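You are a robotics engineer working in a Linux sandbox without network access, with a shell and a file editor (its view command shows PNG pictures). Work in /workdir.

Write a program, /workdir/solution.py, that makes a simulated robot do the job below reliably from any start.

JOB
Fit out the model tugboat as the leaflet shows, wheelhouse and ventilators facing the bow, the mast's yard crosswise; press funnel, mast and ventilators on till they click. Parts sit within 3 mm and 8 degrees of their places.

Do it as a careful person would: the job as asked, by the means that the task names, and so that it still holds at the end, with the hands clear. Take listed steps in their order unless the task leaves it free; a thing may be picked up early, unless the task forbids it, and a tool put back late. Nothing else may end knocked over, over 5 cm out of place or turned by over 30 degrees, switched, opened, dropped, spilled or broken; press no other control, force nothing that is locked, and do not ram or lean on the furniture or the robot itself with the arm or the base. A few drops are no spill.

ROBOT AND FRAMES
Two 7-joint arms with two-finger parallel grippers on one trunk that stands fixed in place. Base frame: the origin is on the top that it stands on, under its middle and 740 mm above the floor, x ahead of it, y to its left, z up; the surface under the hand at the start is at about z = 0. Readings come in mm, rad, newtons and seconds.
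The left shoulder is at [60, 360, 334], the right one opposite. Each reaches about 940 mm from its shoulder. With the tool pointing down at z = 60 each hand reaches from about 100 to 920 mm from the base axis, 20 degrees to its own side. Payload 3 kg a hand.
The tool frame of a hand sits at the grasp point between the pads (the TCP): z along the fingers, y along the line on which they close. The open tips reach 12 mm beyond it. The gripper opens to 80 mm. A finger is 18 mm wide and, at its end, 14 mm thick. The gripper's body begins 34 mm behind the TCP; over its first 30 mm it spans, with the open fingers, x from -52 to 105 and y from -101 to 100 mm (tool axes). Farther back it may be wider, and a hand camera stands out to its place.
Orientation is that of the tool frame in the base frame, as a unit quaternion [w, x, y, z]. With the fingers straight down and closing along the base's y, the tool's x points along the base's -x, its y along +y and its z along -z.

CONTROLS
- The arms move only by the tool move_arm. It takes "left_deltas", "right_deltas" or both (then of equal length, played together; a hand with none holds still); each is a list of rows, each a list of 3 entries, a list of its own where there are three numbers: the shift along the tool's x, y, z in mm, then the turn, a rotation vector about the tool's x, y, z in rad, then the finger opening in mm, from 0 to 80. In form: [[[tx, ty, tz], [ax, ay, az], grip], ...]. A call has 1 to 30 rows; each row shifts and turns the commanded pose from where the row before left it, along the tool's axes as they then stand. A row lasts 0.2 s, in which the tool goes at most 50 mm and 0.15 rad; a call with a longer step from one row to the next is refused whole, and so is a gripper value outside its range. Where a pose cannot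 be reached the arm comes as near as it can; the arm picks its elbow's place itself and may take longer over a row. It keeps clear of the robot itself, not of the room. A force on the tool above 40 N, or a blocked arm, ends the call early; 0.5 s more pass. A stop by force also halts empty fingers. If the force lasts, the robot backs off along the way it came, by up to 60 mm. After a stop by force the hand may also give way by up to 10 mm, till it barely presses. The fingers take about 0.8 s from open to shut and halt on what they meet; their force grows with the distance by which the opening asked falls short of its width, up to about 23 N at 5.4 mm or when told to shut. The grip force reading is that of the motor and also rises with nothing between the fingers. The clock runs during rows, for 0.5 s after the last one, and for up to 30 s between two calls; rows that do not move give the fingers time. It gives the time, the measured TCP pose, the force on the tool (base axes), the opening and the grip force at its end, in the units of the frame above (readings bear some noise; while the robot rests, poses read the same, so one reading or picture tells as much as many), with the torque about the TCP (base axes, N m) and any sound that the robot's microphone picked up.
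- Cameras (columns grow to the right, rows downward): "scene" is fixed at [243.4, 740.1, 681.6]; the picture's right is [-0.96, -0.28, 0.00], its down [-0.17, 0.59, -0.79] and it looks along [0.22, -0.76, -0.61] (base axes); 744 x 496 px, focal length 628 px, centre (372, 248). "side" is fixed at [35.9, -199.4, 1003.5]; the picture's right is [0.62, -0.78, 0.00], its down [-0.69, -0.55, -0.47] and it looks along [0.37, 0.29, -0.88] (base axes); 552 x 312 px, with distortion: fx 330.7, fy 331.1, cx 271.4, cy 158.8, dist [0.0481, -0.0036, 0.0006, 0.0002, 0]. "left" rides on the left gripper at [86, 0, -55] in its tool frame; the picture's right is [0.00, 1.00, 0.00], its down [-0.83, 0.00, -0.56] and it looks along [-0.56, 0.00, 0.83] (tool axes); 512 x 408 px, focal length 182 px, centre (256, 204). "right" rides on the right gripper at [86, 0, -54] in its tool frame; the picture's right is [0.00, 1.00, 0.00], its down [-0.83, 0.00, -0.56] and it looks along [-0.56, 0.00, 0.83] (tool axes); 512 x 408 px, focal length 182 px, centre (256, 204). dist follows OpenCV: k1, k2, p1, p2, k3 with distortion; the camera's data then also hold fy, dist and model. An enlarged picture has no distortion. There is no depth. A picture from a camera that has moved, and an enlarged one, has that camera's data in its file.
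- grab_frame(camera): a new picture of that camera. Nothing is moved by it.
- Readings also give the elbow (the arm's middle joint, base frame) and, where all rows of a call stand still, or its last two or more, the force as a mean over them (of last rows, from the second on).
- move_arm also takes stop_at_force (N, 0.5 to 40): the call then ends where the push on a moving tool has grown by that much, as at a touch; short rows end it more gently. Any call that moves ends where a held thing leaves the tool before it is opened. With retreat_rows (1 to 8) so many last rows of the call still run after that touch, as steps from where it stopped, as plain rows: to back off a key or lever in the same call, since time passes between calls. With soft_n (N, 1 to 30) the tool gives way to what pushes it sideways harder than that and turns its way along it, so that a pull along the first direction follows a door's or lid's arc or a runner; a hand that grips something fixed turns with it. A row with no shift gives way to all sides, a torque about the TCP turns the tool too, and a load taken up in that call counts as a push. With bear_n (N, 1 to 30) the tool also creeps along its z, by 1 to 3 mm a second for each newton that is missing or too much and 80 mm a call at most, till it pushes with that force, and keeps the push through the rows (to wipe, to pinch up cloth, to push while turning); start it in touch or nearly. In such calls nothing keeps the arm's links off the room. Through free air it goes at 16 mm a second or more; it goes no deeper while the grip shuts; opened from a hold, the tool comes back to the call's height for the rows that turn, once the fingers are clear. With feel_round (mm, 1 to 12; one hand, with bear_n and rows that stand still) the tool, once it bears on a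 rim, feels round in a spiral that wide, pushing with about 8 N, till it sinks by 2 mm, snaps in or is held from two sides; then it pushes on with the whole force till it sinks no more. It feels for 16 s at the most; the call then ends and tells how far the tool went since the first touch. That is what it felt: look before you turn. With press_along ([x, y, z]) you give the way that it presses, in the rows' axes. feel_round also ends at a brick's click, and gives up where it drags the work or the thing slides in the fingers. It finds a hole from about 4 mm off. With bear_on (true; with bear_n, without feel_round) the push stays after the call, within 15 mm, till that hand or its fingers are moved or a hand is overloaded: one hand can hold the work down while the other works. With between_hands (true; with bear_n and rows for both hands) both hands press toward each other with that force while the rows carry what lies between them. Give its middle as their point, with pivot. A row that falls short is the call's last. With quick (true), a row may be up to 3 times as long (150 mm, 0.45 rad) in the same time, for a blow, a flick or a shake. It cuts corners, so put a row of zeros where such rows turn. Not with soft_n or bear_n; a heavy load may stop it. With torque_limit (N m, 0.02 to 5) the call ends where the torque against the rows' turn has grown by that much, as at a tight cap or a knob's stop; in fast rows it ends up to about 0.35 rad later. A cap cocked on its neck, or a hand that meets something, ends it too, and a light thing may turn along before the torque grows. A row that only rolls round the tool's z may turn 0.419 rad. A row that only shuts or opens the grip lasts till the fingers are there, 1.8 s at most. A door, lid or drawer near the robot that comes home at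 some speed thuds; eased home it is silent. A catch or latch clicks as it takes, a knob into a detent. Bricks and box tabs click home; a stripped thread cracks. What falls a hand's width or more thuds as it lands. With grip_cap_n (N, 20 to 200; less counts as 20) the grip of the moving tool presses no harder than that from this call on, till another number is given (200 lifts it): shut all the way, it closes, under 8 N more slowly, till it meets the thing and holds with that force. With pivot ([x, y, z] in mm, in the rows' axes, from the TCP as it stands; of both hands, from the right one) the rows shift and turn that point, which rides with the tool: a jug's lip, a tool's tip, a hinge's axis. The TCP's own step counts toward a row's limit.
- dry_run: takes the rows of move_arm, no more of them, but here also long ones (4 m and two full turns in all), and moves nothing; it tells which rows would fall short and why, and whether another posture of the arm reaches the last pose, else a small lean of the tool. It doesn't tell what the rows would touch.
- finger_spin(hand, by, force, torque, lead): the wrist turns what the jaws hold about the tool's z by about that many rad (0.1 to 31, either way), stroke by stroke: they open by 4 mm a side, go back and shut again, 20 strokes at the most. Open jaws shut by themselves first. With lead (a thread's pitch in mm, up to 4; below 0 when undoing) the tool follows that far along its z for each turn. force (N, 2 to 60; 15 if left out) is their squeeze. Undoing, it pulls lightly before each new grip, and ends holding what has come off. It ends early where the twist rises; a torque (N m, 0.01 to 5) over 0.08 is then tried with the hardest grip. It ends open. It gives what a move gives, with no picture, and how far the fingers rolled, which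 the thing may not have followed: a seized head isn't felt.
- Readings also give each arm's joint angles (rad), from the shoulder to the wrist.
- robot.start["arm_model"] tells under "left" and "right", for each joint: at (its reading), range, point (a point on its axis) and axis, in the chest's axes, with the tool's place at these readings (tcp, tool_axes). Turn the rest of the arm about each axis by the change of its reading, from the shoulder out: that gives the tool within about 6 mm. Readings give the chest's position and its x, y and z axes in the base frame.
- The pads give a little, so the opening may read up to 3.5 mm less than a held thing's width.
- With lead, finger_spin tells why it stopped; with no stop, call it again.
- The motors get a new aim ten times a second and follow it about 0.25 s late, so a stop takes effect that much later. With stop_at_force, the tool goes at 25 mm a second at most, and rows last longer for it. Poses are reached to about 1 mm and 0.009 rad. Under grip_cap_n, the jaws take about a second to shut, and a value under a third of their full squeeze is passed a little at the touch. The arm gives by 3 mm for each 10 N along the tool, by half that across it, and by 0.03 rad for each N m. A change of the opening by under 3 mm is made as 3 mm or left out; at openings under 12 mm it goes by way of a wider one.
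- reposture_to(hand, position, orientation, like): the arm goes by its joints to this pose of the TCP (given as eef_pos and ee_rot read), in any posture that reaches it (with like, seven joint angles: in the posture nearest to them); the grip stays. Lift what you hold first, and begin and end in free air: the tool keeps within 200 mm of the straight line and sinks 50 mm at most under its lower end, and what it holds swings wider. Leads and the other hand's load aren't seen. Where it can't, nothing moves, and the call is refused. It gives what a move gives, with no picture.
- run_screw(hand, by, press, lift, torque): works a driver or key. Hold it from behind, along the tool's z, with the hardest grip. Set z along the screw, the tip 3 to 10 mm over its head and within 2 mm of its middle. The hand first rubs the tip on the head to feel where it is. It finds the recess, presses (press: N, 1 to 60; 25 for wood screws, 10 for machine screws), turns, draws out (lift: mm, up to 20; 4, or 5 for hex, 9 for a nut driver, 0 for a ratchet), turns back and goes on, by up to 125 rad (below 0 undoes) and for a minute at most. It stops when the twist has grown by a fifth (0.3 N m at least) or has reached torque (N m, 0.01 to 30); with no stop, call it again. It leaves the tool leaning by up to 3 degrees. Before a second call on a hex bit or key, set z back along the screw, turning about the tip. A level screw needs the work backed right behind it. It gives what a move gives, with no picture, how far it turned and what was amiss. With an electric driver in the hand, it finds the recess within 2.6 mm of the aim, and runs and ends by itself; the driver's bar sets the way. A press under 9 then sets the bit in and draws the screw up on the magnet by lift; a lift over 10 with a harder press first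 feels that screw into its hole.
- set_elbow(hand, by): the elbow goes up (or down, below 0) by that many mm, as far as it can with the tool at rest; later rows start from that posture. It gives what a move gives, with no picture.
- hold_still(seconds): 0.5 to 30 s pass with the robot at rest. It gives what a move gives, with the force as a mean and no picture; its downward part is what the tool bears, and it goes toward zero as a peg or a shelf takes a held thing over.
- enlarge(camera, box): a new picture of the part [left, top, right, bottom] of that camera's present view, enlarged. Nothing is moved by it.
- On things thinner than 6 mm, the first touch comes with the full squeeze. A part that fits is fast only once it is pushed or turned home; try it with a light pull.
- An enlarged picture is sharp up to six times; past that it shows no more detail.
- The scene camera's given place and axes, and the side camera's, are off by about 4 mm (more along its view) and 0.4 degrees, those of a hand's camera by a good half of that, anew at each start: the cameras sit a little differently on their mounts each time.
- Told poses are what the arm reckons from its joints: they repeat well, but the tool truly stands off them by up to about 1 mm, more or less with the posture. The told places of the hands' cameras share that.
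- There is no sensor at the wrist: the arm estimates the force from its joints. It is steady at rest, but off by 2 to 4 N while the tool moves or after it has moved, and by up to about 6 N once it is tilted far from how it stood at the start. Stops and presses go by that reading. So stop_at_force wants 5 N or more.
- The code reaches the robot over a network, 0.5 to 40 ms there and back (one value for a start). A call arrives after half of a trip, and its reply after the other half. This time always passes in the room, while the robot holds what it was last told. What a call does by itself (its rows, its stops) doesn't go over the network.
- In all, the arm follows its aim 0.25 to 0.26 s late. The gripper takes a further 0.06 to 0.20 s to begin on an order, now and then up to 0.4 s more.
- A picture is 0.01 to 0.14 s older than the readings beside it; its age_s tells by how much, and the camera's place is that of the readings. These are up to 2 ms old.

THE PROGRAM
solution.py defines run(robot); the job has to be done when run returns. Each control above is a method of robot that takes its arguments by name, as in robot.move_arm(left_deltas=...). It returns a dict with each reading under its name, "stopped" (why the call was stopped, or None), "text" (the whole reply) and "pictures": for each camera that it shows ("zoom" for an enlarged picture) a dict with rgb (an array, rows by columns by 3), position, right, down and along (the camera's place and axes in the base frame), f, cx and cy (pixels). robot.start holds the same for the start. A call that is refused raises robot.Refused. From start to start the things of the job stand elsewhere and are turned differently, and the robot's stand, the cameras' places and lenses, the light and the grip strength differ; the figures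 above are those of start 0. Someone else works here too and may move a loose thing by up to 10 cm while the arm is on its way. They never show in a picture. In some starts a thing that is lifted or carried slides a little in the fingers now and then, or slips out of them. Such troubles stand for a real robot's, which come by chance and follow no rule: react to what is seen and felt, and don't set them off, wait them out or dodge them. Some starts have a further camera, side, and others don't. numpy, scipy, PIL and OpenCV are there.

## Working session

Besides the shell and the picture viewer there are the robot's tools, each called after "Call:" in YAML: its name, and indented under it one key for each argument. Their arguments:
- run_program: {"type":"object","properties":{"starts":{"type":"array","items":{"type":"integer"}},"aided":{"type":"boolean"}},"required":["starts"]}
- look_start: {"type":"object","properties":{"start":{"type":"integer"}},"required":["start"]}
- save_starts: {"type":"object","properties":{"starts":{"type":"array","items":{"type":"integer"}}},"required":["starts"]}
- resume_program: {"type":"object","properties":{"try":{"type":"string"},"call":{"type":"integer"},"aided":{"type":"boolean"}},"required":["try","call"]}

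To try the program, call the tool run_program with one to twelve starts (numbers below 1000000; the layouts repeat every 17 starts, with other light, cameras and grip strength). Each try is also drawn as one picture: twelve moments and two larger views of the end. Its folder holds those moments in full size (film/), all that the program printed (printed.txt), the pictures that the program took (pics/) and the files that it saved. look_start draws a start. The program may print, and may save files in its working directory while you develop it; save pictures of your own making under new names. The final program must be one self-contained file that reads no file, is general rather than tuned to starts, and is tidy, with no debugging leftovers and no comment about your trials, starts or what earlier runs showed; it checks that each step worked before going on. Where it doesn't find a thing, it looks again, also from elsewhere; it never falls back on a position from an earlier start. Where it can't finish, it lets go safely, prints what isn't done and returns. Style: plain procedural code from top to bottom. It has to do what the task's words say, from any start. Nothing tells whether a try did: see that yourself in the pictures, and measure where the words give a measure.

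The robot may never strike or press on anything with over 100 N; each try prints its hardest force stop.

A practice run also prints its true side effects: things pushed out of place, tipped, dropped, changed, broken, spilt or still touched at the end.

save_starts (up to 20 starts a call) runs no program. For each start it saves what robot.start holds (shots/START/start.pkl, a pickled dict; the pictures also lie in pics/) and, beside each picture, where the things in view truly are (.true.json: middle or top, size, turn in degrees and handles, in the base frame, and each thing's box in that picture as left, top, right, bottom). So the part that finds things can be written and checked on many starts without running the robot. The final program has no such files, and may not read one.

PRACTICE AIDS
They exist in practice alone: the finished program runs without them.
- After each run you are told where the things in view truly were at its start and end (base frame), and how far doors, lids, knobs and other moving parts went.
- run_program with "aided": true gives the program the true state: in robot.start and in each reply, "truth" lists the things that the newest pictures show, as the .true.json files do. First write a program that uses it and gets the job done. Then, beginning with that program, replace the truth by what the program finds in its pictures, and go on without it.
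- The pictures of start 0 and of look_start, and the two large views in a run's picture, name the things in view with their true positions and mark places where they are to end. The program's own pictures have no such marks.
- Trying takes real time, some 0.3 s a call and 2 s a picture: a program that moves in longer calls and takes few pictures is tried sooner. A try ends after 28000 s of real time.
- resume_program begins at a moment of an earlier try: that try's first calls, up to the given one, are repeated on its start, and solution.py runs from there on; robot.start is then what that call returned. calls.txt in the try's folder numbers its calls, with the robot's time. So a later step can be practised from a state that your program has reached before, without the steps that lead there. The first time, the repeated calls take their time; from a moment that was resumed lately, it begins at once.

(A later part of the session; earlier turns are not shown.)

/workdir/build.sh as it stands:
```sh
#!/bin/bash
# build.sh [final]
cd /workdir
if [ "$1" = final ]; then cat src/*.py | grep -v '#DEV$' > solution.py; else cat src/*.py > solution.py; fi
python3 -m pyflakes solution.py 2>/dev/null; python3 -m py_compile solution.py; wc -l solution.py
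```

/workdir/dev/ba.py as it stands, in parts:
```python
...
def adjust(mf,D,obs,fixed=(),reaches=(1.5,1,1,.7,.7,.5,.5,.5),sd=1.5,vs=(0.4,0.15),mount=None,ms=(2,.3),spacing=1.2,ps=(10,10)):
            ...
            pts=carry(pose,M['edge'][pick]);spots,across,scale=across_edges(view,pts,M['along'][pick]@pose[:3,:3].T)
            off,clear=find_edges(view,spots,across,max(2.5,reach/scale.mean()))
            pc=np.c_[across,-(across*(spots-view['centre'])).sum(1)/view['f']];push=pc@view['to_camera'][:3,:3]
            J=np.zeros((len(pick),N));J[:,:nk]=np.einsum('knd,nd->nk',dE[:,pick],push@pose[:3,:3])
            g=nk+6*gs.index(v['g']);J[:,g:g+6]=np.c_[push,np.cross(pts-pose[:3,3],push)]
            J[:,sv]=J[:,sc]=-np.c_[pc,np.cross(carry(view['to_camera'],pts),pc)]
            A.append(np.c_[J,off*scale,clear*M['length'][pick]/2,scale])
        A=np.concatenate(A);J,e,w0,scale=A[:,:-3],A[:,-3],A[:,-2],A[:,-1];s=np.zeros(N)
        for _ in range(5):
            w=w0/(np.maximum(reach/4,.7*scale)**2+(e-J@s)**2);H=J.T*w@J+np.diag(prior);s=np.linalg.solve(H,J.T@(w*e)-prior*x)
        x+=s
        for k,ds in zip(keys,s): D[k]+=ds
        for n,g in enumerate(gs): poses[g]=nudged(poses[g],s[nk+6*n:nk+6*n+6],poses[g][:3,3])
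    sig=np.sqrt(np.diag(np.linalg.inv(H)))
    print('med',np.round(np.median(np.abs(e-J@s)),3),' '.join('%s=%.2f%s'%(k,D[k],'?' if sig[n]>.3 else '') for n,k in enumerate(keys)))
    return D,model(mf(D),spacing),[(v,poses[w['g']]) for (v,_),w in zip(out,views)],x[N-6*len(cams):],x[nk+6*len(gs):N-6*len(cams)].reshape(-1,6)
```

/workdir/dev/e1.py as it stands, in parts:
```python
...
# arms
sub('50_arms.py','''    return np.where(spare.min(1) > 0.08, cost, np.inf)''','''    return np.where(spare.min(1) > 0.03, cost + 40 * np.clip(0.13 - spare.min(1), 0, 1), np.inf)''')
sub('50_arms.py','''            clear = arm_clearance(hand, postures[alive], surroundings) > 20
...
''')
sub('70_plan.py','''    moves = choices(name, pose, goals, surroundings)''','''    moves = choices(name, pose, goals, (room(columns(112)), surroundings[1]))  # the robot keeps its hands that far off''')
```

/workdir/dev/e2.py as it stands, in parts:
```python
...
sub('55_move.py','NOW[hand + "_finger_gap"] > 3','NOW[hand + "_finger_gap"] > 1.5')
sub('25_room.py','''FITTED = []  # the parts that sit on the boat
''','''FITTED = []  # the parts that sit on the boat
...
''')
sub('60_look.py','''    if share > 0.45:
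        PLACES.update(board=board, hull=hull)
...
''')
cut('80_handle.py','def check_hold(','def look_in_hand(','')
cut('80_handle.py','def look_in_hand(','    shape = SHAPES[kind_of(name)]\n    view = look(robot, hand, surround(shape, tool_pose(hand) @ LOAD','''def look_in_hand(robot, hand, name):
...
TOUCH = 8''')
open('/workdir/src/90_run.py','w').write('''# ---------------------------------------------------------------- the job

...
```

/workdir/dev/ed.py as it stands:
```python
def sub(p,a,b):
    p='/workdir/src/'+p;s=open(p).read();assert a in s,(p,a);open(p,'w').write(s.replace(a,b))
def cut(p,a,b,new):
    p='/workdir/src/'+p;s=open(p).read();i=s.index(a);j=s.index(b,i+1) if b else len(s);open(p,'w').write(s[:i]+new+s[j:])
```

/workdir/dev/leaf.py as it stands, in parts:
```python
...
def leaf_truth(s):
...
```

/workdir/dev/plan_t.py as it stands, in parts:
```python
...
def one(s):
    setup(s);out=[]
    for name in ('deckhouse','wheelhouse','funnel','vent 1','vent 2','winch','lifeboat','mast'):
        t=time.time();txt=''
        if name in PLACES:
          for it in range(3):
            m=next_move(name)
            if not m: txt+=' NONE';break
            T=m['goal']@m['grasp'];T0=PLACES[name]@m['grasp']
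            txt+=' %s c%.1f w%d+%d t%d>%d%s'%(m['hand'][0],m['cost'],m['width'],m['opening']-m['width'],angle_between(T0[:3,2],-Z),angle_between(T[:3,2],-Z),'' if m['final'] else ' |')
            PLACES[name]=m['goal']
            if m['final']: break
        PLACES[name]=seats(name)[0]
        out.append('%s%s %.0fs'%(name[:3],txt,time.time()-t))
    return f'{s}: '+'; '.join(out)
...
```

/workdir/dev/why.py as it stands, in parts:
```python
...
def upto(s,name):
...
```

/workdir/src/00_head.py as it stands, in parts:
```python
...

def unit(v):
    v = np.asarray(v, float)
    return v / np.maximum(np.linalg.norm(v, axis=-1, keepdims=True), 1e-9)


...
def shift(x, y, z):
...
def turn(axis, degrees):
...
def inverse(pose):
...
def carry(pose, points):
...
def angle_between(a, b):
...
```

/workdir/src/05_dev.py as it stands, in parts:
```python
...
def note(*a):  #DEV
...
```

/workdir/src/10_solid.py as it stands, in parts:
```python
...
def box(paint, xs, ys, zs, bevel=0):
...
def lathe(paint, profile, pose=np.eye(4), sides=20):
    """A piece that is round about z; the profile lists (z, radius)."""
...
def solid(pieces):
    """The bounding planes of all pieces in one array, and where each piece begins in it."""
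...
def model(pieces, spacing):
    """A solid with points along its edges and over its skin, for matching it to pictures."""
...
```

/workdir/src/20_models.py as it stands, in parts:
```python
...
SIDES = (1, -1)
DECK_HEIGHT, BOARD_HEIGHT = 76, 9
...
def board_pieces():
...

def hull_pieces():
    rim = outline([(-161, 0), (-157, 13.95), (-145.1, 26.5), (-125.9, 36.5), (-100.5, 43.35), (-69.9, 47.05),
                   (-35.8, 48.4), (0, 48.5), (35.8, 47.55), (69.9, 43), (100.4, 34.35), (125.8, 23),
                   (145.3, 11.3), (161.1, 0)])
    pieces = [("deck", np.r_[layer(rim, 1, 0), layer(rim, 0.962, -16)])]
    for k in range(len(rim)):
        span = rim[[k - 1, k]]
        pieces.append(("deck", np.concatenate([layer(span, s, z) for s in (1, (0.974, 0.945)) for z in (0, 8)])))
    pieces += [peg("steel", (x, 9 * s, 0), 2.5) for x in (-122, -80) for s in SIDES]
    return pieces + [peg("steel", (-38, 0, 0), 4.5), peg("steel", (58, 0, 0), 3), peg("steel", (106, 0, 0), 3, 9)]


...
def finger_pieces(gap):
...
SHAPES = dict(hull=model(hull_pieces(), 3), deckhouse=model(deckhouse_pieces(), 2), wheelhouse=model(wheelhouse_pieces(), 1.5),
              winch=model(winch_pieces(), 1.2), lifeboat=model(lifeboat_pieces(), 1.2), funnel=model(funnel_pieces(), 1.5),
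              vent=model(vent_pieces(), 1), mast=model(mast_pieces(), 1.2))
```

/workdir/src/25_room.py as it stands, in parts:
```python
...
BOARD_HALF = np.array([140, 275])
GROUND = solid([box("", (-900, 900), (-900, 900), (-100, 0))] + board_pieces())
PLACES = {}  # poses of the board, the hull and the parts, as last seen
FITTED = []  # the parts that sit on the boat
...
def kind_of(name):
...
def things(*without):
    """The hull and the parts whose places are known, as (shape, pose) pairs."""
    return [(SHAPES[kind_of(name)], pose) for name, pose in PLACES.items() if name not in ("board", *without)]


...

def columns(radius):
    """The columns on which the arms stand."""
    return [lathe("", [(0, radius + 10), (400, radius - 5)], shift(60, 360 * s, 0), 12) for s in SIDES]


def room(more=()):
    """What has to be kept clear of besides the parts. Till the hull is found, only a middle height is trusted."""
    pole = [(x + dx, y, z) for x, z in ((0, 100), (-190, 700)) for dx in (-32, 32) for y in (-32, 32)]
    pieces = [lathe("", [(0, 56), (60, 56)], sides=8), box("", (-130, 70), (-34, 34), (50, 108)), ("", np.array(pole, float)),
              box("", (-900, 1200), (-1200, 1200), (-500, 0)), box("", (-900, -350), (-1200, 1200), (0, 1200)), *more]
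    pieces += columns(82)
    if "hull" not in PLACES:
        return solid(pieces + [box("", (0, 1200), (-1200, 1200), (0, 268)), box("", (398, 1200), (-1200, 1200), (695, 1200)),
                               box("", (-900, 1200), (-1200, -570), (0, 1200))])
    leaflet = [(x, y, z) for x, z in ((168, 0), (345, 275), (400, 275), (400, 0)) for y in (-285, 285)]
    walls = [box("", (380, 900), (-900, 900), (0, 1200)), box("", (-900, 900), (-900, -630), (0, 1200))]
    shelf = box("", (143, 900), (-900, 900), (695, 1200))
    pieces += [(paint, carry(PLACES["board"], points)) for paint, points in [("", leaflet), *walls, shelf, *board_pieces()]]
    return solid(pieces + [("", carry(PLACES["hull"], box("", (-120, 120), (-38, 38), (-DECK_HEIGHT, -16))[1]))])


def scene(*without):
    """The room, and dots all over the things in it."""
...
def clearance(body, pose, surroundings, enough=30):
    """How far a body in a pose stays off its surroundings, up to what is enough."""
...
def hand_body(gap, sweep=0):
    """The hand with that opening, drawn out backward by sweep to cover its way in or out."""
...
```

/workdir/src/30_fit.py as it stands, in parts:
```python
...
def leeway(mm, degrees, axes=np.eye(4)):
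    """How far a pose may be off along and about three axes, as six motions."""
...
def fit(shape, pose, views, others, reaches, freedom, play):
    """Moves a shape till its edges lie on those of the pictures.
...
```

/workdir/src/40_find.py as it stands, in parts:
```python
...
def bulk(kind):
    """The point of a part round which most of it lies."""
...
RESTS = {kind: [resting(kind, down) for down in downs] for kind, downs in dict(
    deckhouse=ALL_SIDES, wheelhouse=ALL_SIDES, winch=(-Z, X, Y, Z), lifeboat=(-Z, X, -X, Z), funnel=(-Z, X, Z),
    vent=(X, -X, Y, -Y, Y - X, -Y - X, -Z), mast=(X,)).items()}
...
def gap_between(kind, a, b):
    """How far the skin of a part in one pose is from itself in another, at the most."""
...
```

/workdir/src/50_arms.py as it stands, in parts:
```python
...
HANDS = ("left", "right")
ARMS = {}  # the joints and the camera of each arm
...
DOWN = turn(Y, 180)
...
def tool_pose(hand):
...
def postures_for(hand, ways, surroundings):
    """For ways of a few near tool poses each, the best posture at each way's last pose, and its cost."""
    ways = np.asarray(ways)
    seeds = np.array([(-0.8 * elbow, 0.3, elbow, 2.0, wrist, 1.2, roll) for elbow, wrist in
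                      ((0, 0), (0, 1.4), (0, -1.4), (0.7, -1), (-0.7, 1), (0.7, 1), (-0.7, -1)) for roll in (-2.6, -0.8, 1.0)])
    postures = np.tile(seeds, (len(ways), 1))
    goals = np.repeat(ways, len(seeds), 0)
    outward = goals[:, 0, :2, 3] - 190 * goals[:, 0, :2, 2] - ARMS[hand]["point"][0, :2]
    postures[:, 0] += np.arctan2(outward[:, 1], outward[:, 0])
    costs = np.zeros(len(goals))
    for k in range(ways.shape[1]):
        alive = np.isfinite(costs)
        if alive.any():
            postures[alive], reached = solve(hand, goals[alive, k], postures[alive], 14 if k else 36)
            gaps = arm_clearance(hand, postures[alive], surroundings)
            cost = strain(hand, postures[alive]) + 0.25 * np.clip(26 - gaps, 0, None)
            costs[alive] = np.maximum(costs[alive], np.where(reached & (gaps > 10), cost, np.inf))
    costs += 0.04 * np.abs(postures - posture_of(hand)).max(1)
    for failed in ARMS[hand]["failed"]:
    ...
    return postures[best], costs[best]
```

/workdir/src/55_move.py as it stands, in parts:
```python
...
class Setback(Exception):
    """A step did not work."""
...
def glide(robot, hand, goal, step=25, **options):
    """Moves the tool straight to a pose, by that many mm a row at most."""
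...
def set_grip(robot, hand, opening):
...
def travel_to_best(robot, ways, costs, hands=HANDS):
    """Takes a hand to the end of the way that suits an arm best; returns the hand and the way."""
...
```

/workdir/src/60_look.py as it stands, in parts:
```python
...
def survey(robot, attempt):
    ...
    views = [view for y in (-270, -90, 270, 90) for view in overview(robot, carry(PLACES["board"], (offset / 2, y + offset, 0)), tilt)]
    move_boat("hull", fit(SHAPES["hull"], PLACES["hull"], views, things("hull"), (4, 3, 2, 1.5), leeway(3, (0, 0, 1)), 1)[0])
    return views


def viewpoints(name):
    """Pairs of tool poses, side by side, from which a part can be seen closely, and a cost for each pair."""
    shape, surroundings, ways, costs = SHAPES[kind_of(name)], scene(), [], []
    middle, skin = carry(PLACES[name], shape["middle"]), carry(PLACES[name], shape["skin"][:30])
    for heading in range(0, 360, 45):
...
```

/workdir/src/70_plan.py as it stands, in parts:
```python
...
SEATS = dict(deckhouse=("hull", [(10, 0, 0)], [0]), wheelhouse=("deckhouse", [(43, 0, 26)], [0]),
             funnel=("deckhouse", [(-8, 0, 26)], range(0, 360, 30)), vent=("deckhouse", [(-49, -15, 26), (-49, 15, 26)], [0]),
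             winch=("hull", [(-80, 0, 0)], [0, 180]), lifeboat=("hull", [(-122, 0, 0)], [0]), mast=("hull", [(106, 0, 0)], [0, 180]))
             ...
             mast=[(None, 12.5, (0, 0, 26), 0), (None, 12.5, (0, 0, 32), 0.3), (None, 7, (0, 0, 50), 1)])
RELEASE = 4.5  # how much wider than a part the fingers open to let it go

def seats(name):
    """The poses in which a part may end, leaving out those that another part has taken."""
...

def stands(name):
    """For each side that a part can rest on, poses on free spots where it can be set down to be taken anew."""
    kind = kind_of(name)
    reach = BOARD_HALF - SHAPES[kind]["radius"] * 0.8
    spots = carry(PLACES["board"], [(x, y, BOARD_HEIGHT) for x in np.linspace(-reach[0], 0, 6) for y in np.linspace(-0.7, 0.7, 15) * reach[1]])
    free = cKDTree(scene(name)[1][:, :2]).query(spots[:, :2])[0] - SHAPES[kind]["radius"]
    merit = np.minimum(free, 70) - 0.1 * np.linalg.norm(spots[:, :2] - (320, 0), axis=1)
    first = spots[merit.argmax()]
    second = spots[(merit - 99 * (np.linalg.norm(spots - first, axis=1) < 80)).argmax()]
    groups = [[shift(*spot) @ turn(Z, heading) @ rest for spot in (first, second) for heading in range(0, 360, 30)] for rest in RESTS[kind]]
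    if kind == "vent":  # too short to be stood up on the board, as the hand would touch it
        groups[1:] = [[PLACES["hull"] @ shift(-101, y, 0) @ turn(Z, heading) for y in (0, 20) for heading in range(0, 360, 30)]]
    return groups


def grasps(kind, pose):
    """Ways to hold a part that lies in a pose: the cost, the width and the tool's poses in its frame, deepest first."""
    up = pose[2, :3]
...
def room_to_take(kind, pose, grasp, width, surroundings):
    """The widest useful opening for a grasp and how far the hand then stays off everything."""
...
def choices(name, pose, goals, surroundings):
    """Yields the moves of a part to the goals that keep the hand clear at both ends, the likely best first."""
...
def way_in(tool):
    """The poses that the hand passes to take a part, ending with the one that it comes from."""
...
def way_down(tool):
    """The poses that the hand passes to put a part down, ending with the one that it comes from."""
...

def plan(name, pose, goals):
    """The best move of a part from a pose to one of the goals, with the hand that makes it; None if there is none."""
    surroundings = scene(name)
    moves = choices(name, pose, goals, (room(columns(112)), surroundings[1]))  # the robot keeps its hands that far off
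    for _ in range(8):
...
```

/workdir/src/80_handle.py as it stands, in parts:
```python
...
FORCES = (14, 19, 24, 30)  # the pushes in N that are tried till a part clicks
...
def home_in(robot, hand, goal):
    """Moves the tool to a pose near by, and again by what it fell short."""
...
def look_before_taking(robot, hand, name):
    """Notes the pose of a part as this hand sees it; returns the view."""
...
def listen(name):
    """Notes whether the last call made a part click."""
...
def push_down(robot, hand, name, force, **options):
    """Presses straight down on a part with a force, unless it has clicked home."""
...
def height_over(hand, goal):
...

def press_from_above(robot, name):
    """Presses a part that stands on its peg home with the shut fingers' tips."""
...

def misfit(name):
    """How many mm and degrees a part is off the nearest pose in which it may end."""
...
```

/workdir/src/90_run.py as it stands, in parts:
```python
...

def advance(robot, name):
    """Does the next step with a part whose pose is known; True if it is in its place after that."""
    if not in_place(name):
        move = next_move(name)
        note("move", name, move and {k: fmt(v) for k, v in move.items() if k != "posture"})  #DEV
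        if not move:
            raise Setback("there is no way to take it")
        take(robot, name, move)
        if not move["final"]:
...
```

```bash
cd /workdir/dev; export OMP_NUM_THREADS=1 OPENBLAS_NUM_THREADS=1; cat > e3.py <<'E'
from ed import *
sub('50_arms.py','postures[:, 0] += np.arctan2(outward[:, 1], outward[:, 0])','postures[:, 0] += np.arctan2(outward[:, 1], outward[:, 0]) * ARMS[hand]["axis"][0, 2]')
sub('20_models.py','''def hull_pieces():''','''def leaflet_pieces(margin=0, depth=2):
    """The leaning card, with the origin in the middle of its foot."""
    side = ((-margin, 0), (depth, 0), (144 - margin, 265 + margin), (144 + depth, 265 + margin))
    return [("white", np.array([(x, s * (210 + margin), z) for x, z in side for s in SIDES], float))]


def hull_pieces():''')
sub('25_room.py','''PLACES = {}  # poses of the board, the hull and the parts, as last seen''','''PLACES = {}  # poses of the board, the leaflet, the hull and the parts, as last seen''')
sub('25_room.py','''if name not in ("board", *without)]''','''if name not in ("board", "leaflet", *without)]''')
cut('25_room.py','''    leaflet = [(x, y, z)''','''    return solid(pieces + [("", carry(PLACES["hull"]''','''    walls = [box("", (380, 900), (-900, 900), (0, 1200)), box("", (-900, 900), (-900, -630), (0, 1200))]
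    shelf = box("", (143, 900), (-900, 900), (695, 1200))
    pieces += [(paint, carry(PLACES["board"], points)) for paint, points in [*walls, shelf, *board_pieces()]]
    leaflets = [PLACES["leaflet"]] if "leaflet" in PLACES else [PLACES["board"] @ shift(165, 70 * s, 0) for s in SIDES]
    pieces += [("", carry(pose, leaflet_pieces(12, 200)[0][1])) for pose in leaflets]
''')
cut('25_room.py','def columns(','def room(','''def columns(radius):
    """The columns on which the arms stand."""
    return [lathe("", [(0, radius), (150, radius), (400, 80)], shift(60, 360 * s, 0), 16) for s in SIDES]


''')
sub('70_plan.py','columns(112)','columns(113)')
sub('60_look.py','''(4, 3, 2, 1.5), leeway(3, (0, 0, 1)), 1)[0])
''','''(4, 3, 2, 1.5), leeway(3, (0, 0, 1)), 1)[0])
    card = model(leaflet_pieces(), 4)
    pose, share = max((fit(card, PLACES["board"] @ shift(x, y, 0), views, things(), (12, 8, 5, 3), leeway((10, 10, 0), (0, 0, 3)), 0.5)
                       for x in (160, 178) for y in range(-80, 81, 16)), key=lambda result: result[1])
    note("leaflet", share, inverse(PLACES["board"]) @ pose)  #DEV
    if share > 0.55:
        PLACES["leaflet"] = pose
''')
cut('70_plan.py','def stands(','def grasps(','''def stands(name):
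    """For each side that a part can rest on, the present one first, poses on free spots where it can be taken anew."""
    kind = kind_of(name)
    reach = BOARD_HALF - SHAPES[kind]["radius"] * 0.8
    spots = carry(PLACES["board"], [(x, y, BOARD_HEIGHT) for x in np.linspace(-reach[0], 0, 6) for y in np.linspace(-0.7, 0.7, 15) * reach[1]])
    free = cKDTree(scene(name)[1][:, :2]).query(spots[:, :2])[0] - SHAPES[kind]["radius"]
    merit = np.minimum(free, 70) - 0.1 * np.linalg.norm(spots[:, :2] - (320, 0), axis=1)
    first = spots[merit.argmax()]
    second = spots[(merit - 99 * (np.linalg.norm(spots - first, axis=1) < 80)).argmax()]
    rests = sorted(RESTS[kind], key=lambda rest: angle_between(rest[2, :3], PLACES[name][2, :3]))
    groups = [[shift(*spot) @ turn(Z, heading) @ rest for spot in (first, second) for heading in range(0, 360, 30)] for rest in rests]
    if kind == "vent":  # too short to be stood up on the board, as the hand would touch it
        groups[1:] = [[PLACES["hull"] @ shift(-101, y, 0) @ turn(Z, heading) for y in (0, 20) for heading in range(0, 360, 30)]]
    return groups


''')
cut('70_plan.py','def plan(',None,'''def plan(name, pose, goals, slack=0):
    """The best move of a part from a pose to one of the goals, with the hand that makes it; None if there is none.

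    With slack, the part may be let go that far above the goal.
    """
    surroundings, found = scene(name), []
    raised = [shift(0, 0, slack) @ goal for goal in goals]
    moves = choices(name, pose, raised, (room(columns(113)), surroundings[1]))  # the robot keeps its hands that far off
    for _ in range(8):
        batch = list(islice(moves, 30))
        for hand in HANDS if batch else ():
            costs = postures_for(hand, [way_down(move["goal"] @ move["grasp"]) for move in batch], surroundings)[1]
            left = [dict(move, hand=hand, cost=move["cost"] + cost) for move, cost in zip(batch, costs) if np.isfinite(cost)]
            if left:
                postures, costs = postures_for(hand, [way_in(pose @ move["grasp"]) for move in left], surroundings)
                found += [dict(move, posture=posture, cost=move["cost"] + cost, goal=shift(0, 0, -slack) @ move["goal"])
                          for move, posture, cost in zip(left, postures, costs) if np.isfinite(cost)]
        if any(move["cost"] < FAIR for move in found):
            break
    return min(found, key=lambda move: move["cost"], default=None)


def next_move(name, patient):
    """The move that takes a part to its seat, or else to a spot from where it can better be taken there."""
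    kind, pose = kind_of(name), PLACES[name]
    direct = plan(name, pose, seats(name))
    if direct and (direct["cost"] < FAIR + 1 or not patient):
        return dict(direct, final=True)
    options = [(direct["cost"], dict(direct, final=True))] if direct else []
    for goals in stands(name):
        for _ in range(3):
            move = plan(name, pose, goals, 3)
            if not move:
                break
            onward = plan(name, move["goal"], seats(name))
            turned = angle_between(move["goal"][2, :3], pose[2, :3]) > 45
            moved = np.linalg.norm(carry(move["goal"], bulk(kind)) - carry(pose, bulk(kind))) > 40
            if onward or turned or moved:
                options.append((max(move["cost"], onward["cost"]) + 1.5 if onward else 100 - turned, dict(move, final=False)))
            if onward and onward["cost"] < FAIR:
                return min(options, key=lambda option: option[0])[1]
            goals = [goal for goal in goals if gap_between(kind, goal, move["goal"]) > SHAPES[kind]["radius"] / 2]
    return min(options, key=lambda option: option[0], default=(0, None))[1]


''')
sub('70_plan.py','''RELEASE = 4.5''','''FAIR = 4  # the cost up to which a move is good enough
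RELEASE = 4.5''')
sub('90_run.py','def advance(robot, name):','def advance(robot, name, patient):')
sub('90_run.py','next_move(name)','next_move(name, patient)')
sub('90_run.py','advance(robot, name):\n                break','advance(robot, name, step < 2):\n                break')
E
python e3.py; cd ..; ./build.sh; cd dev; python - <<'E'
s=open('plan_t.py').read()
s=s.replace("m=next_move(name)","m=next_move(name,it<2)").replace("for it in range(3)","for it in range(4)").replace(";n=0\n",";n=0\n    import leaf;PLACES['leaflet']=leaf.leaf_truth(s)@shift(-96,0,0)\n")
open('plan_t.py','w').write(s)
E
time python plan_t.py 2>&1 | sed 's/ [0-9]s;/;/g;s/ t[0-9]*>[0-9]*//g;s/ w[0-9]*+14//g'
```

```text
1629 solution.py
0: dec r c1.0; whe l c0.5; fun l c1.5; ven l c1.8; ven r c1.2 | r c3.0; win l c0.5; lif l c1.1; mas l c2.3 2s
1: dec r c3.3; whe l c1.0; fun l c1.5; ven r c1.2 | l c2.7; ven l c2.4; win r c1.6 w34+8; lif l c1.1; mas l c7.5 2s
2: dec l c1.5; whe l c0.6; fun r c3.5; ven NONE; ven r c1.4 | r c4.0; win l c2.3 | l c0.8; lif l c1.2; mas l c2.7 2s
3: dec r c1.9; whe l c0.4; fun r c2.4 w28+8; ven l c4.9 | l c0.6 16s; ven r c1.1 | r c3.6; win l c0.5; lif r c1.7; mas l c2.8 2s
4: dec r c0.5; whe l c0.3; fun l c1.5; ven l c1.4 | r c2.4; ven r c1.1 | r c3.6; win l c1.1; lif l c0.9; mas l c2.4 2s
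5: dec r c3.3 w52+5; whe l c0.7; fun r c5.8 w28+8 11s; ven r c2.6; ven r c3.4; win l c2.3 | l c0.7; lif l c2.5; mas NONE 3s
6: dec r c0.7; whe l c1.1; fun r c2.1 w28+8; ven r c2.6 | l c0.9 24s; ven r c2.5 w13+5 | r c3.4; win l c1.3; lif l c4.2 | l c1.8 13s; mas l c2.6 2s
7: dec r c1.0; whe r c0.9; fun r c1.5; ven r c2.4; ven r c2.7; win l c2.1 | l c0.7; lif l c2.1; mas l c7.3 2s
8: dec r c0.7; whe l c2.6; fun r c2.6; ven r c2.5; ven r c2.4 w13+8 | l c2.5 10s; win l c0.8; lif l c1.2; mas r c2.4 2s
9: dec r c1.1; whe r c0.4; fun r c1.7; ven NONE; ven NONE; win l c0.9; lif l c1.2; mas l c4.2 2s
10: dec r c0.6; whe l c0.9; fun r c4.9 w28+8; ven r c2.2; ven r c2.7; win l c1.7 | r c1.5 | l c4.4 17s; lif l c1.0; mas l c4.5 1s
11: dec r c0.8 w52+8; whe r c0.7; fun r c3.0 w28+8; ven l c3.4 w13+5; ven r c2.1; win l c0.5; lif l c1.2; mas l c1.9 w12+5 2s
12: dec r c0.7; whe l c1.4 w34+8; fun l c2.9; ven r c3.0 w13+5; ven r c2.2 | r c7.8 | l c1.0 33s; win l c2.6 | l c2.5; lif l c2.0; mas NONE 3s
13: dec r c0.7; whe l c0.4; fun r c0.5 | r c3.8 w28+8 11s; ven r c3.6 w13+5; ven r c3.4; win l c2.0 | l c0.5; lif l c1.0; mas l c4.0 w12+8 1s
14: dec r c1.1; whe l c0.5; fun r c1.8; ven r c2.2 w38+8 | r c3.5; ven r c2.8 w13+8 | l c1.3 | l c1.2 41s; win l c0.8; lif l c2.3; mas r c2.6 w12+5 2s
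15: dec r c1.1; whe r c1.6; fun r c1.8; ven r c1.4 | r c3.1; ven r c4.6; win l c1.7; lif l c1.3; mas l c8.8 2s
16: dec r c1.6; whe l c0.8; fun r c2.4 w28+8; ven r c2.4; ven r c0.6 | r c3.1; win l c2.2 | NONE 10s; lif l c1.0; mas l c3.8 1s
real	4m1.564s
user	7m53.979s
sys	0m0.273s
```

```bash
cd /workdir/dev; export OMP_NUM_THREADS=1 OPENBLAS_NUM_THREADS=1; python - <<'E'
from ed import *
sub('70_plan.py','''    rests = sorted(RESTS[kind], key=lambda rest: angle_between(rest[2, :3], PLACES[name][2, :3]))
''','''    alike = [[(angle_between((rest @ turn(Z, angle))[2, :3], PLACES[name][2, :3]), rest @ turn(Z, angle)) for angle in SEATS[kind][2]]
             for rest in RESTS[kind]]
    rests = [rest for _, rest in sorted((min(poses, key=first_of) for poses in alike), key=first_of)]
''')
sub('00_head.py','''def unit(v):''','''def first_of(items):
    return items[0]


def unit(v):''')
E
cat > chain.py <<'E'
from why import *
for a in sys.argv[1:]:
    s,n=a.split(':');upto(int(s),n);print(a,PLACES[n][2,:3].round(2),PLACES[n][:3,3].round())
    for it in range(4):
        t=time.time();m=next_move(n,it<2)
        if not m: print('  NONE');break
        print('  ',m['hand'],round(m['cost'],1),m['width'],m['opening'],m['goal'][2,:3].round(2),m['goal'][:3,3].round(),m['goal'][:2,2].round(1),m['final'],'%.0fs'%(time.time()-t));PLACES[n]=m['goal']
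        if m['final']:break
E
python chain.py 16:winch 1:mast 7:mast 15:mast 5:mast 12:mast "14:vent 2" "12:vent 2" 10:winch; python ik_why.py 12:mast 5:mast
```

```text
16:winch [ 0.99  0.   -0.1 ] [190.  51.  12.]
   right 1.5 34 48 [ 0.99  0.   -0.11] [231.  58.  21.] [0.5 0.9] False 11s
   right 1.3 34 48 [ 0.99  0.   -0.11] [236.  57.  21.] [0. 1.] False 12s
   right 4.4 34 48 [0. 0. 1.] [410. -39.  76.] [0. 0.] True 1s
1:mast [ 1.   -0.07 -0.03] [ 390. -253.   16.]
   left 1.5 12.5 26.5 [ 1.    0.09 -0.05] [277. -88.  17.] [-0.4 -0.9] False 5s
   left 3.1 12.5 26.5 [0. 0. 1.] [410. 147.  76.] [0. 0.] True 2s
7:mast [ 1.   -0.02 -0.04] [ 268. -285.   17.]
   left 1.1 12.5 26.5 [ 1.    0.09 -0.05] [290. -23.  17.] [-0.8 -0.6] False 5s
   left 3.5 12.5 26.5 [0. 0. 1.] [410.  -3.  76.] [0. 0.] True 2s
15:mast [ 1.   -0.04 -0.03] [ 359. -303.   16.]
   left 1.3 12.5 26.5 [ 1.    0.09 -0.05] [ 227. -138.   17.] [-0.4 -0.9] False 4s
   left 3.6 12.5 26.5 [0. 0. 1.] [360.  97.  76.] [0. 0.] True 1s
5:mast [-1.    0.08 -0.04] [ 236. -438.   17.]
  NONE
12:mast [-0.97  0.21  0.09] [  58. -168.    7.]
  NONE
14:vent 2 [-0.07 -0.98  0.18] [308. 249.   6.]
   right 2.8 13 21 [0. 0. 1.] [ 360. -160.   76.] [0. 0.] False 27s
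   left 1.3 13 27 [0. 0. 1.] [206. -35.   9.] [0. 0.] False 12s
   left 1.2 13 27 [0. 0. 1.] [345. -98. 102.] [0. 0.] True 4s
12:vent 2 [ 0.86 -0.51  0.01] [250. 283.   6.]
   right 2.2 38 52 [ 0.71 -0.71  0.03] [193. 105.  15.] [-0.7 -0.7] False 11s
   right 7.8 13 27 [0. 0. 1.] [ 310. -110.   76.] [0. 0.] False 17s
   left 1.0 13 27 [0. 0. 1.] [295. -48. 102.] [0. 0.] True 9s
10:winch [ 1.   0.  -0.1] [ 521. -263.   15.]
   right 4.0 34 48 [ 0.99  0.   -0.11] [284. 134.  21.] [0. 1.] False 14s
   right 4.8 34 48 [0. 0. 1.] [410. -89.  76.] [0. 0.] True 1s
-- 12 mast 48
left free1 48 free3 48 room 24 best 0.1
    0.1 [1.4  0.59 0.06 2.15 0.62 0.55 0.83] ball 2 [155. -70. 214.] piece 1 gap 44.0 dots 94.0
    0.1 [1.42 0.58 0.06 2.16 0.62 0.55 0.84] ball 2 [151. -69. 216.] piece 1 gap 46.0 dots 99.0
right free1 48 free3 1 room 0 best inf
    1.0 [ 1.83  0.34  0.1   2.9  -1.23  0.87  0.14] ball 3 [-24. -90. 208.] piece 2 gap -4.0 dots 147.0
    1.4 [ 1.87  0.32  0.    2.95 -1.42  0.85  0.33] ball 2 [   6. -220.  224.] piece 6 gap 6.0 dots 157.0
-- 5 mast 6
left free1 0 free3 0 room 0 best inf
right free1 6 free3 0 room 0 best inf
    5.7 [-0.05  0.19  0.02  3.    1.86  0.18 -0.27] ball 3 [ 207. -348.  245.] piece 6 gap 5.0 dots 108.0
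    5.9 [ 0.64  0.21 -0.71  3.04  1.7   0.4  -0.15] ball 3 [ 193. -372.  248.] piece 6 gap -8.0 dots 119.0
```

```bash
cd /workdir/dev; export OMP_NUM_THREADS=1 OPENBLAS_NUM_THREADS=1; python - <<'E'
from ed import *
sub('70_plan.py','''        for _ in range(3):
            move = plan(name, pose, goals, 3)''','''        for _ in range(5):
            move = plan(name, pose, goals, 3)''')
open('/workdir/src/70_plan.py','a').write('''def fingertip_poses(name, spots):
    """Tool poses in which the shut fingers rest on top of a part at one of some spots, each with a cost."""
    tips, surroundings = np.concatenate([points for _, points in finger_pieces(0)]), (room(columns(113)), scene()[1])
    for spot, cost in spots:
        for tilt in (0, 20, -20, 40):
            for heading in range(0, 360, 30):
                rot = turn(Z, heading) @ turn(Y, tilt) @ DOWN
                points = carry(rot, tips)
                tool = shift(*spot - points[points[:, 2] < points[:, 2].min() + 0.5].mean(0)) @ rot
                if clearance(hand_body(0), shift(0, 0, 2) @ tool, surroundings, 1) > 0.5:
                    yield tool, cost + abs(tilt) / 30


def ways_to_drag(name):
    """For a part that cannot be taken where it lies: ways of a fingertip that draws it into the open, and their costs."""
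    kind, pose = kind_of(name), PLACES[name]
    shape, surroundings = SHAPES[kind], (room(columns(113)), scene(name)[1])
    skin, spots, ways, costs = carry(pose, shape["skin"]), [], [], []
    for point in skin[np.argsort(np.linalg.norm(shape["skin"] - bulk(kind), axis=1))]:
        near = skin[np.linalg.norm(skin[:, :2] - point[:2], axis=1) < 8]
        if point[2] > near[:, 2].max() - 1 and all(np.linalg.norm(point - spot) > 20 for spot, _ in spots):
            spots.append((point, np.linalg.norm(point - carry(pose, bulk(kind))) / 30))
    tools = list(fingertip_poses(name, spots[:4]))
    for step in [shift(*carry(turn(Z, angle), length * X)) for angle in range(0, 360, 30) for length in (35, 70)]:
        path = [shift(*part * step[:3, 3]) for part in (0.1, 0.3, 0.5, 0.75, 1)]
        if all(clearance(shape, shift(0, 0, 3) @ along @ pose, surroundings, 1) > 0 for along in path):
            count = sum(room_to_take(kind, step @ pose, depths[3], width, surroundings)[1] > 1 for _, width, depths in list(grasps(kind, pose))[::5])
            for tool, cost in tools:
                if all(clearance(hand_body(0), along @ tool, surroundings, 2) > 1 for along in path[1:]):
                    ways.append([step @ tool, tool, shift(0, 0, 60) @ tool])
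                    costs.append(cost + 20 / (count + 2))
    best = np.argsort(costs)[:60]
    return [ways[k] for k in best], np.array(costs)[best]


''')
cut('80_handle.py','def press_from_above(','def misfit(','''def reach_with_tips(robot, name, ways, costs):
    """Brings the shut fingers down on a part by the best of some ways; returns the hand and the way, as this hand sees it."""
    hand, way = travel_to_best(robot, ways, costs)
    set_grip(robot, hand, 0)
    last = PLACES[name]
    look_before_taking(robot, hand, name)
    way = [shift(*(PLACES[name] - last)[:3, 3]) @ tool for tool in way]
    home_in(robot, hand, shift(0, 0, 10) @ way[-2])
    glide(robot, hand, shift(0, 0, -3) @ way[-2], 1.5, stop_at_force=5)
    return hand, way


def press_from_above(robot, name):
    """Presses a part that stands on its peg home with the fingertips."""
    top = carry(PLACES[name], (0, 0, SHAPES[kind_of(name)]["corners"][:, 2].max()))
    tools = list(fingertip_poses(name, [(top, 0)]))
    hand, way = reach_with_tips(robot, name, [[tool, shift(0, 0, 60) @ tool] for tool, _ in tools], np.array([3 * cost for _, cost in tools]))
    listen(name)
    for force in FORCES if height_over(hand, way[0]) > -2.5 else ():
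        push_down(robot, hand, name, force)
    glide(robot, hand, way[1], 8)


def drag(robot, name):
    """Draws a part into the open under a fingertip."""
    hand, (end, start, _) = reach_with_tips(robot, name, *ways_to_drag(name))
    step = (end - start)[:3, 3]
    note("drag", name, start, step, height_over(hand, start))  #DEV
    glide(robot, hand, shift(*step) @ tool_pose(hand), 3, bear_n=4, press_along=(-start[2, :3]).tolist())
    glide(robot, hand, shift(0, 0, 50) @ tool_pose(hand), 8)
    PLACES[name] = shift(*step) @ PLACES[name]


''')
sub('90_run.py','''            raise Setback("there is no way to take it")
''','''            drag(robot, name)
            return False
''')
E
cd ..; ./build.sh; cd dev; cat > drag_t.py <<'E'
from why import *
for a in sys.argv[1:]:
    s,n=a.split(':');upto(int(s),n);t=time.time();W,C=ways_to_drag(n);t1=time.time()-t;best=(np.inf,)
    for h in HANDS if W else ():
        q,c=postures_for(h,W,scene());i=(c+C).argmin()
        if (c+C)[i]<best[0]: best=((c+C)[i],h,W[i])
    print(a,len(W),'%.0fs'%t1,best[:2],end=' ')
    if len(best)>1:
        w=best[2];st=(w[0]-w[1])[:3,3];print('at',w[1][:3,3].round(),'tilt',round(angle_between(w[1][:3,2],-Z)),'step',st.round(),end=' ')
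        PLACES[n]=shift(*st)@PLACES[n];m=next_move(n,True);print(m and (m['hand'],round(m['cost'],1),m['final']))
E
python drag_t.py "2:vent 1" 5:mast 12:mast "9:vent 1" "9:vent 2"
```

```text
1686 solution.py
2:vent 1 54 3s (np.float64(6.385091686842367), 'right') at [274. -16.  36.] tilt 20 step [-61.  35.   0.] ('right', np.float64(2.5), True)
5:mast 60 7s (inf,) 12:mast 60 4s (np.float64(2.0335110922367123), 'left') at [ 112. -173.   27.] tilt 0 step [-17.  30.   0.] ('left', np.float64(2.3), True)
9:vent 1 38 3s (np.float64(4.101873547945855), 'left') at [279. -18.  41.] tilt 0 step [-70.   0.   0.] ('left', np.float64(1.5), True)
9:vent 2 60 2s (np.float64(2.475254761066727), 'right') at [157. 210.  33.] tilt 0 step [-35. -61.   0.] ('right', np.float64(3.1), True)
```

```bash
cd /workdir/dev; export OMP_NUM_THREADS=1 OPENBLAS_NUM_THREADS=1; sed -i 's/best = np.argsort(costs)\[:60\]/best = np.argsort(costs)[:600]/' ../src/70_plan.py; python drag_t.py 5:mast; cd ..; ./build.sh
```

```text
5:mast 558 6s (np.float64(2.756777287972707), 'right') at [ 242. -405.   34.] tilt 40 step [ 35. -61.   0.] ('left', np.float64(5.6), True)
1686 solution.py
```

Call:
run_program:
  starts: [2,4,5]
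  aided: true

```text
start 2: the program ran to its end; ended at 1905 s after 1307 calls; force stops 2, the hardest at 40 N; side effects: none; picture: runs/019_start2/film.png
truly, at the start (base frame, mm): deckhouse middle [203.0, 52.0, 27.0], turned 106.0 degrees; wheelhouse middle [230.0, -229.0, 34.0], turned -162.0 degrees; towing winch middle [276.0, -129.0, 24.0], turned 75.0 degrees; lifeboat middle [226.0, -304.0, 23.0], turned -44.0 degrees; funnel middle [287.0, 195.0, 23.0], turned 24.0 degrees; cowl ventilator middle [277.0, -14.0, 16.0], turned -129.0 degrees; cowl ventilator middle [286.0, 47.0, 16.0], turned 0.0 degrees; mast middle [287.0, -308.0, 14.0], turned -96.0 degrees; tugboat leaflet middle [560.0, -102.0, 133.0], turned -91.0 degrees; tugboat hull middle [360.0, -59.0, 47.0], turned -90.0 degrees; green project board middle [305.0, -59.0, 9.0], turned -90.0 degrees
truly, at the end (base frame, mm): deckhouse middle [360.0, -49.0, 93.0], turned -90.0 degrees; wheelhouse middle [360.0, -5.0, 126.0], turned -90.0 degrees; towing winch middle [276.0, -129.0, 24.0], turned 75.0 degrees; lifeboat middle [184.0, -53.0, 23.0], turned -160.0 degrees; funnel middle [360.0, -57.0, 135.0], turned -95.0 degrees; cowl ventilator middle [235.0, 64.0, 16.0], turned -119.0 degrees; cowl ventilator middle [375.0, -97.0, 120.0], turned -90.0 degrees; mast middle [287.0, -308.0, 14.0], turned -96.0 degrees; tugboat hull middle [360.0, -59.0, 47.0], turned -90.0 degrees; tugboat leaflet middle [560.0, -102.0, 133.0], turned -91.0 degrees; green project board middle [305.0, -59.0, 9.0], turned -90.0 degrees
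deckhouse: the arm does not get there
vent 2: it is no longer there
vent 2: it is no longer there
vent 2: it is no longer there
vent 2: it is no longer there
vent 2: it is no longer there
vent 2: it is no longer there
vent 2: it is no longer there
vent 2: it is no longer there
winch: it is not between the fingers as it should be
winch: it is not between the fingers as it should be
winch: it is not between the fingers as it should be
winch: it is not between the fingers as it should be
winch: it is not between the fingers as it should be
winch: it is not between the fingers as it should be
winch: it is not between the fingers as it should be
winch: it is not between the fingers as it should be
winch: it is not between the fingers as it should be
winch: the arm does not get there
lifeboat: it has left the fingers
CRASH IndexError('list index out of range')

start 4: the program ran to its end; ended at 1247 s after 847 calls; force stops 0; side effects: none; picture: runs/019_start4/film.png
truly, at the start (base frame, mm): deckhouse middle [418.0, 221.0, 26.0], turned -110.0 degrees; wheelhouse middle [484.0, -292.0, 34.0], turned -16.0 degrees; towing winch middle [332.0, -181.0, 24.0], turned -16.0 degrees; lifeboat middle [284.0, -291.0, 23.0], turned -97.0 degrees; funnel middle [156.0, -22.0, 14.0], turned 2.0 degrees; cowl ventilator middle [220.0, -80.0, 16.0], turned -11.0 degrees; cowl ventilator middle [224.0, 211.0, 16.0], turned -67.0 degrees; mast middle [258.0, -186.0, 14.0], turned -97.0 degrees; tugboat leaflet middle [627.0, -29.0, 133.0], turned -91.0 degrees; tugboat hull middle [410.0, -59.0, 47.0], turned -90.0 degrees; green project board middle [355.0, -59.0, 9.0], turned -90.0 degrees
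truly, at the end (base frame, mm): deckhouse middle [410.0, -49.0, 93.0], turned -90.0 degrees; wheelhouse middle [410.0, -6.0, 126.0], turned -90.0 degrees; towing winch middle [410.0, -139.0, 90.0], turned 90.0 degrees; lifeboat middle [410.0, -181.0, 89.0], turned -90.0 degrees; funnel middle [410.0, -57.0, 135.0], turned 97.0 degrees; cowl ventilator middle [259.0, -32.0, 16.0], turned -120.0 degrees; cowl ventilator middle [395.0, -98.0, 120.0], turned -90.0 degrees; mast middle [410.0, 47.0, 135.0], turned 90.0 degrees
Not done: vent 2 is not in its place; mast is not in its place

start 5: the program ran to its end; ended at 1017 s after 720 calls; force stops 1, the hardest at 40 N; side effects: none; picture: runs/019_start5/film.png
truly, at the start (base frame, mm): deckhouse middle [162.0, 124.0, 25.0], turned 24.0 degrees; wheelhouse middle [179.0, -144.0, 34.0], turned 95.0 degrees; towing winch middle [253.0, -113.0, 24.0], turned -65.0 degrees; lifeboat middle [283.0, -421.0, 23.0], turned 88.0 degrees; funnel middle [440.0, 61.0, 23.0], turned -160.0 degrees; cowl ventilator middle [335.0, 104.0, 16.0], turned -116.0 degrees; cowl ventilator middle [385.0, 109.0, 16.0], turned 122.0 degrees; mast middle [243.0, -378.0, 14.0], turned 31.0 degrees; tugboat leaflet middle [575.0, -159.0, 133.0], turned -90.0 degrees; tugboat hull middle [360.0, -159.0, 47.0], turned -90.0 degrees; green project board middle [305.0, -159.0, 9.0], turned -90.0 degrees
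truly, at the end (base frame, mm): deckhouse middle [360.0, -149.0, 93.0], turned -90.0 degrees; wheelhouse middle [360.0, -106.0, 126.0], turned -91.0 degrees; towing winch middle [361.0, -239.0, 90.0], turned -90.0 degrees; lifeboat middle [361.0, -281.0, 89.0], turned -90.0 degrees; funnel middle [360.0, -157.0, 135.0], turned -161.0 degrees; cowl ventilator middle [346.0, -197.0, 120.0], turned -90.0 degrees; cowl ventilator middle [376.0, -197.0, 120.0], turned -90.0 degrees; mast middle [243.0, -378.0, 14.0], turned 31.0 degrees; tugboat hull middle [360.0, -159.0, 47.0], turned -90.0 degrees; tugboat leaflet middle [575.0, -159.0, 133.0], turned -90.0 degrees; green project board middle [305.0, -159.0, 9.0], turned -90.0 degrees
31:\n  run-id 1463979332  incidence  Qtriangulate  _pre-merge  _zero-centrum\n  _max-width 2e+12  Error-roundoff 0.00089  _one-merge 0.0063\n  _near-inside 0.031  Visible-distance 0.0018  U-max-coplanar 0.0018\n  Width-outside 0.0036  _wide-facet 0.011  _maxoutside 0.0072\n\nprecision problems (corrected unless 'Q0' or an error)\n      1 degenerate hyperplanes recomputed with gaussian elimination\n\nThe input to qhull appears to be less than 3 dimensional, or a\ncomputation has overflowed.\n\nQhull could not construct a clearly convex simplex from points:\n- p6(v4): -9.9e+11 4.7e+09 -2.2e+09\n- p1(v3): 9.8e+11 -4.7e+09 2.2e+09\n- p5(v2): 9.9e+11 -4.7e+09 2.3e+09\n- p2(v1): -9.9e+11 4.8e+09 -2.3e+09\n\nThe center point is coplanar with a facet, or a vertex is coplanar\nwith a neighboring facet.  The maximum round off error for\ncomputing distances is 0.00089.  The center point, facets and distances\nto the center point are as follows:\n\ncenter point -2.716e+09 1.298e+07 -6.182e+06\n\nfacet p1 p5 p2 distance= -2.3e-05\nfacet p6 p5 p2 distance=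 2.3e-05\nfacet p6 p1 p2 distance= -6.2e-05\nfacet p6 p1 p5 distance= -3.7e-07\n\nThese points either have a maximum or minimum x-coordinate, or\nthey maximize the determinant for k coordinates.  Trial points\nare first selected from points that maximize a coordinate.\n\nThe min and max coordinates for each dimension are:\n  0:  -9.943e+11  9.888e+11  difference= 1.983e+12\n  1:  -4.725e+09  4.751e+09  difference= 9.475e+09\n  2:  -2.263e+09  2.251e+09  difference= 4.514e+09\n\nIf the input should be full dimensional, you have several options that\nmay determine an initial simplex:\n  - use 'QJ'  to joggle the input and make it full dimensional\n  - use 'QbB' to scale the points to the unit cube\n  - use 'QR0' to randomly rotate the input for different maximum points\n  - use 'Qs'  to search all points for the initial simplex\n  - use 'En'  to specify a maximum roundoff error less than 0.00089.\n  - trace execution with 'T3' to see the determinant for each point.\n\nIf the input is lower dimensional:\n  - use 'QJ' to joggle the input and make it full dimensional\n  - use 'Qbk:0Bk:0' to delete coordinate k from the input.  You should\n    pick the coordinate with the least range.  The hull will have the\n    correct topology.\n  - determine the flat containing the points, rotate the points\n    into a coordinate plane, and delete the other coordinates.\n  - add one or more points to make the input full dimensional.\n")
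```

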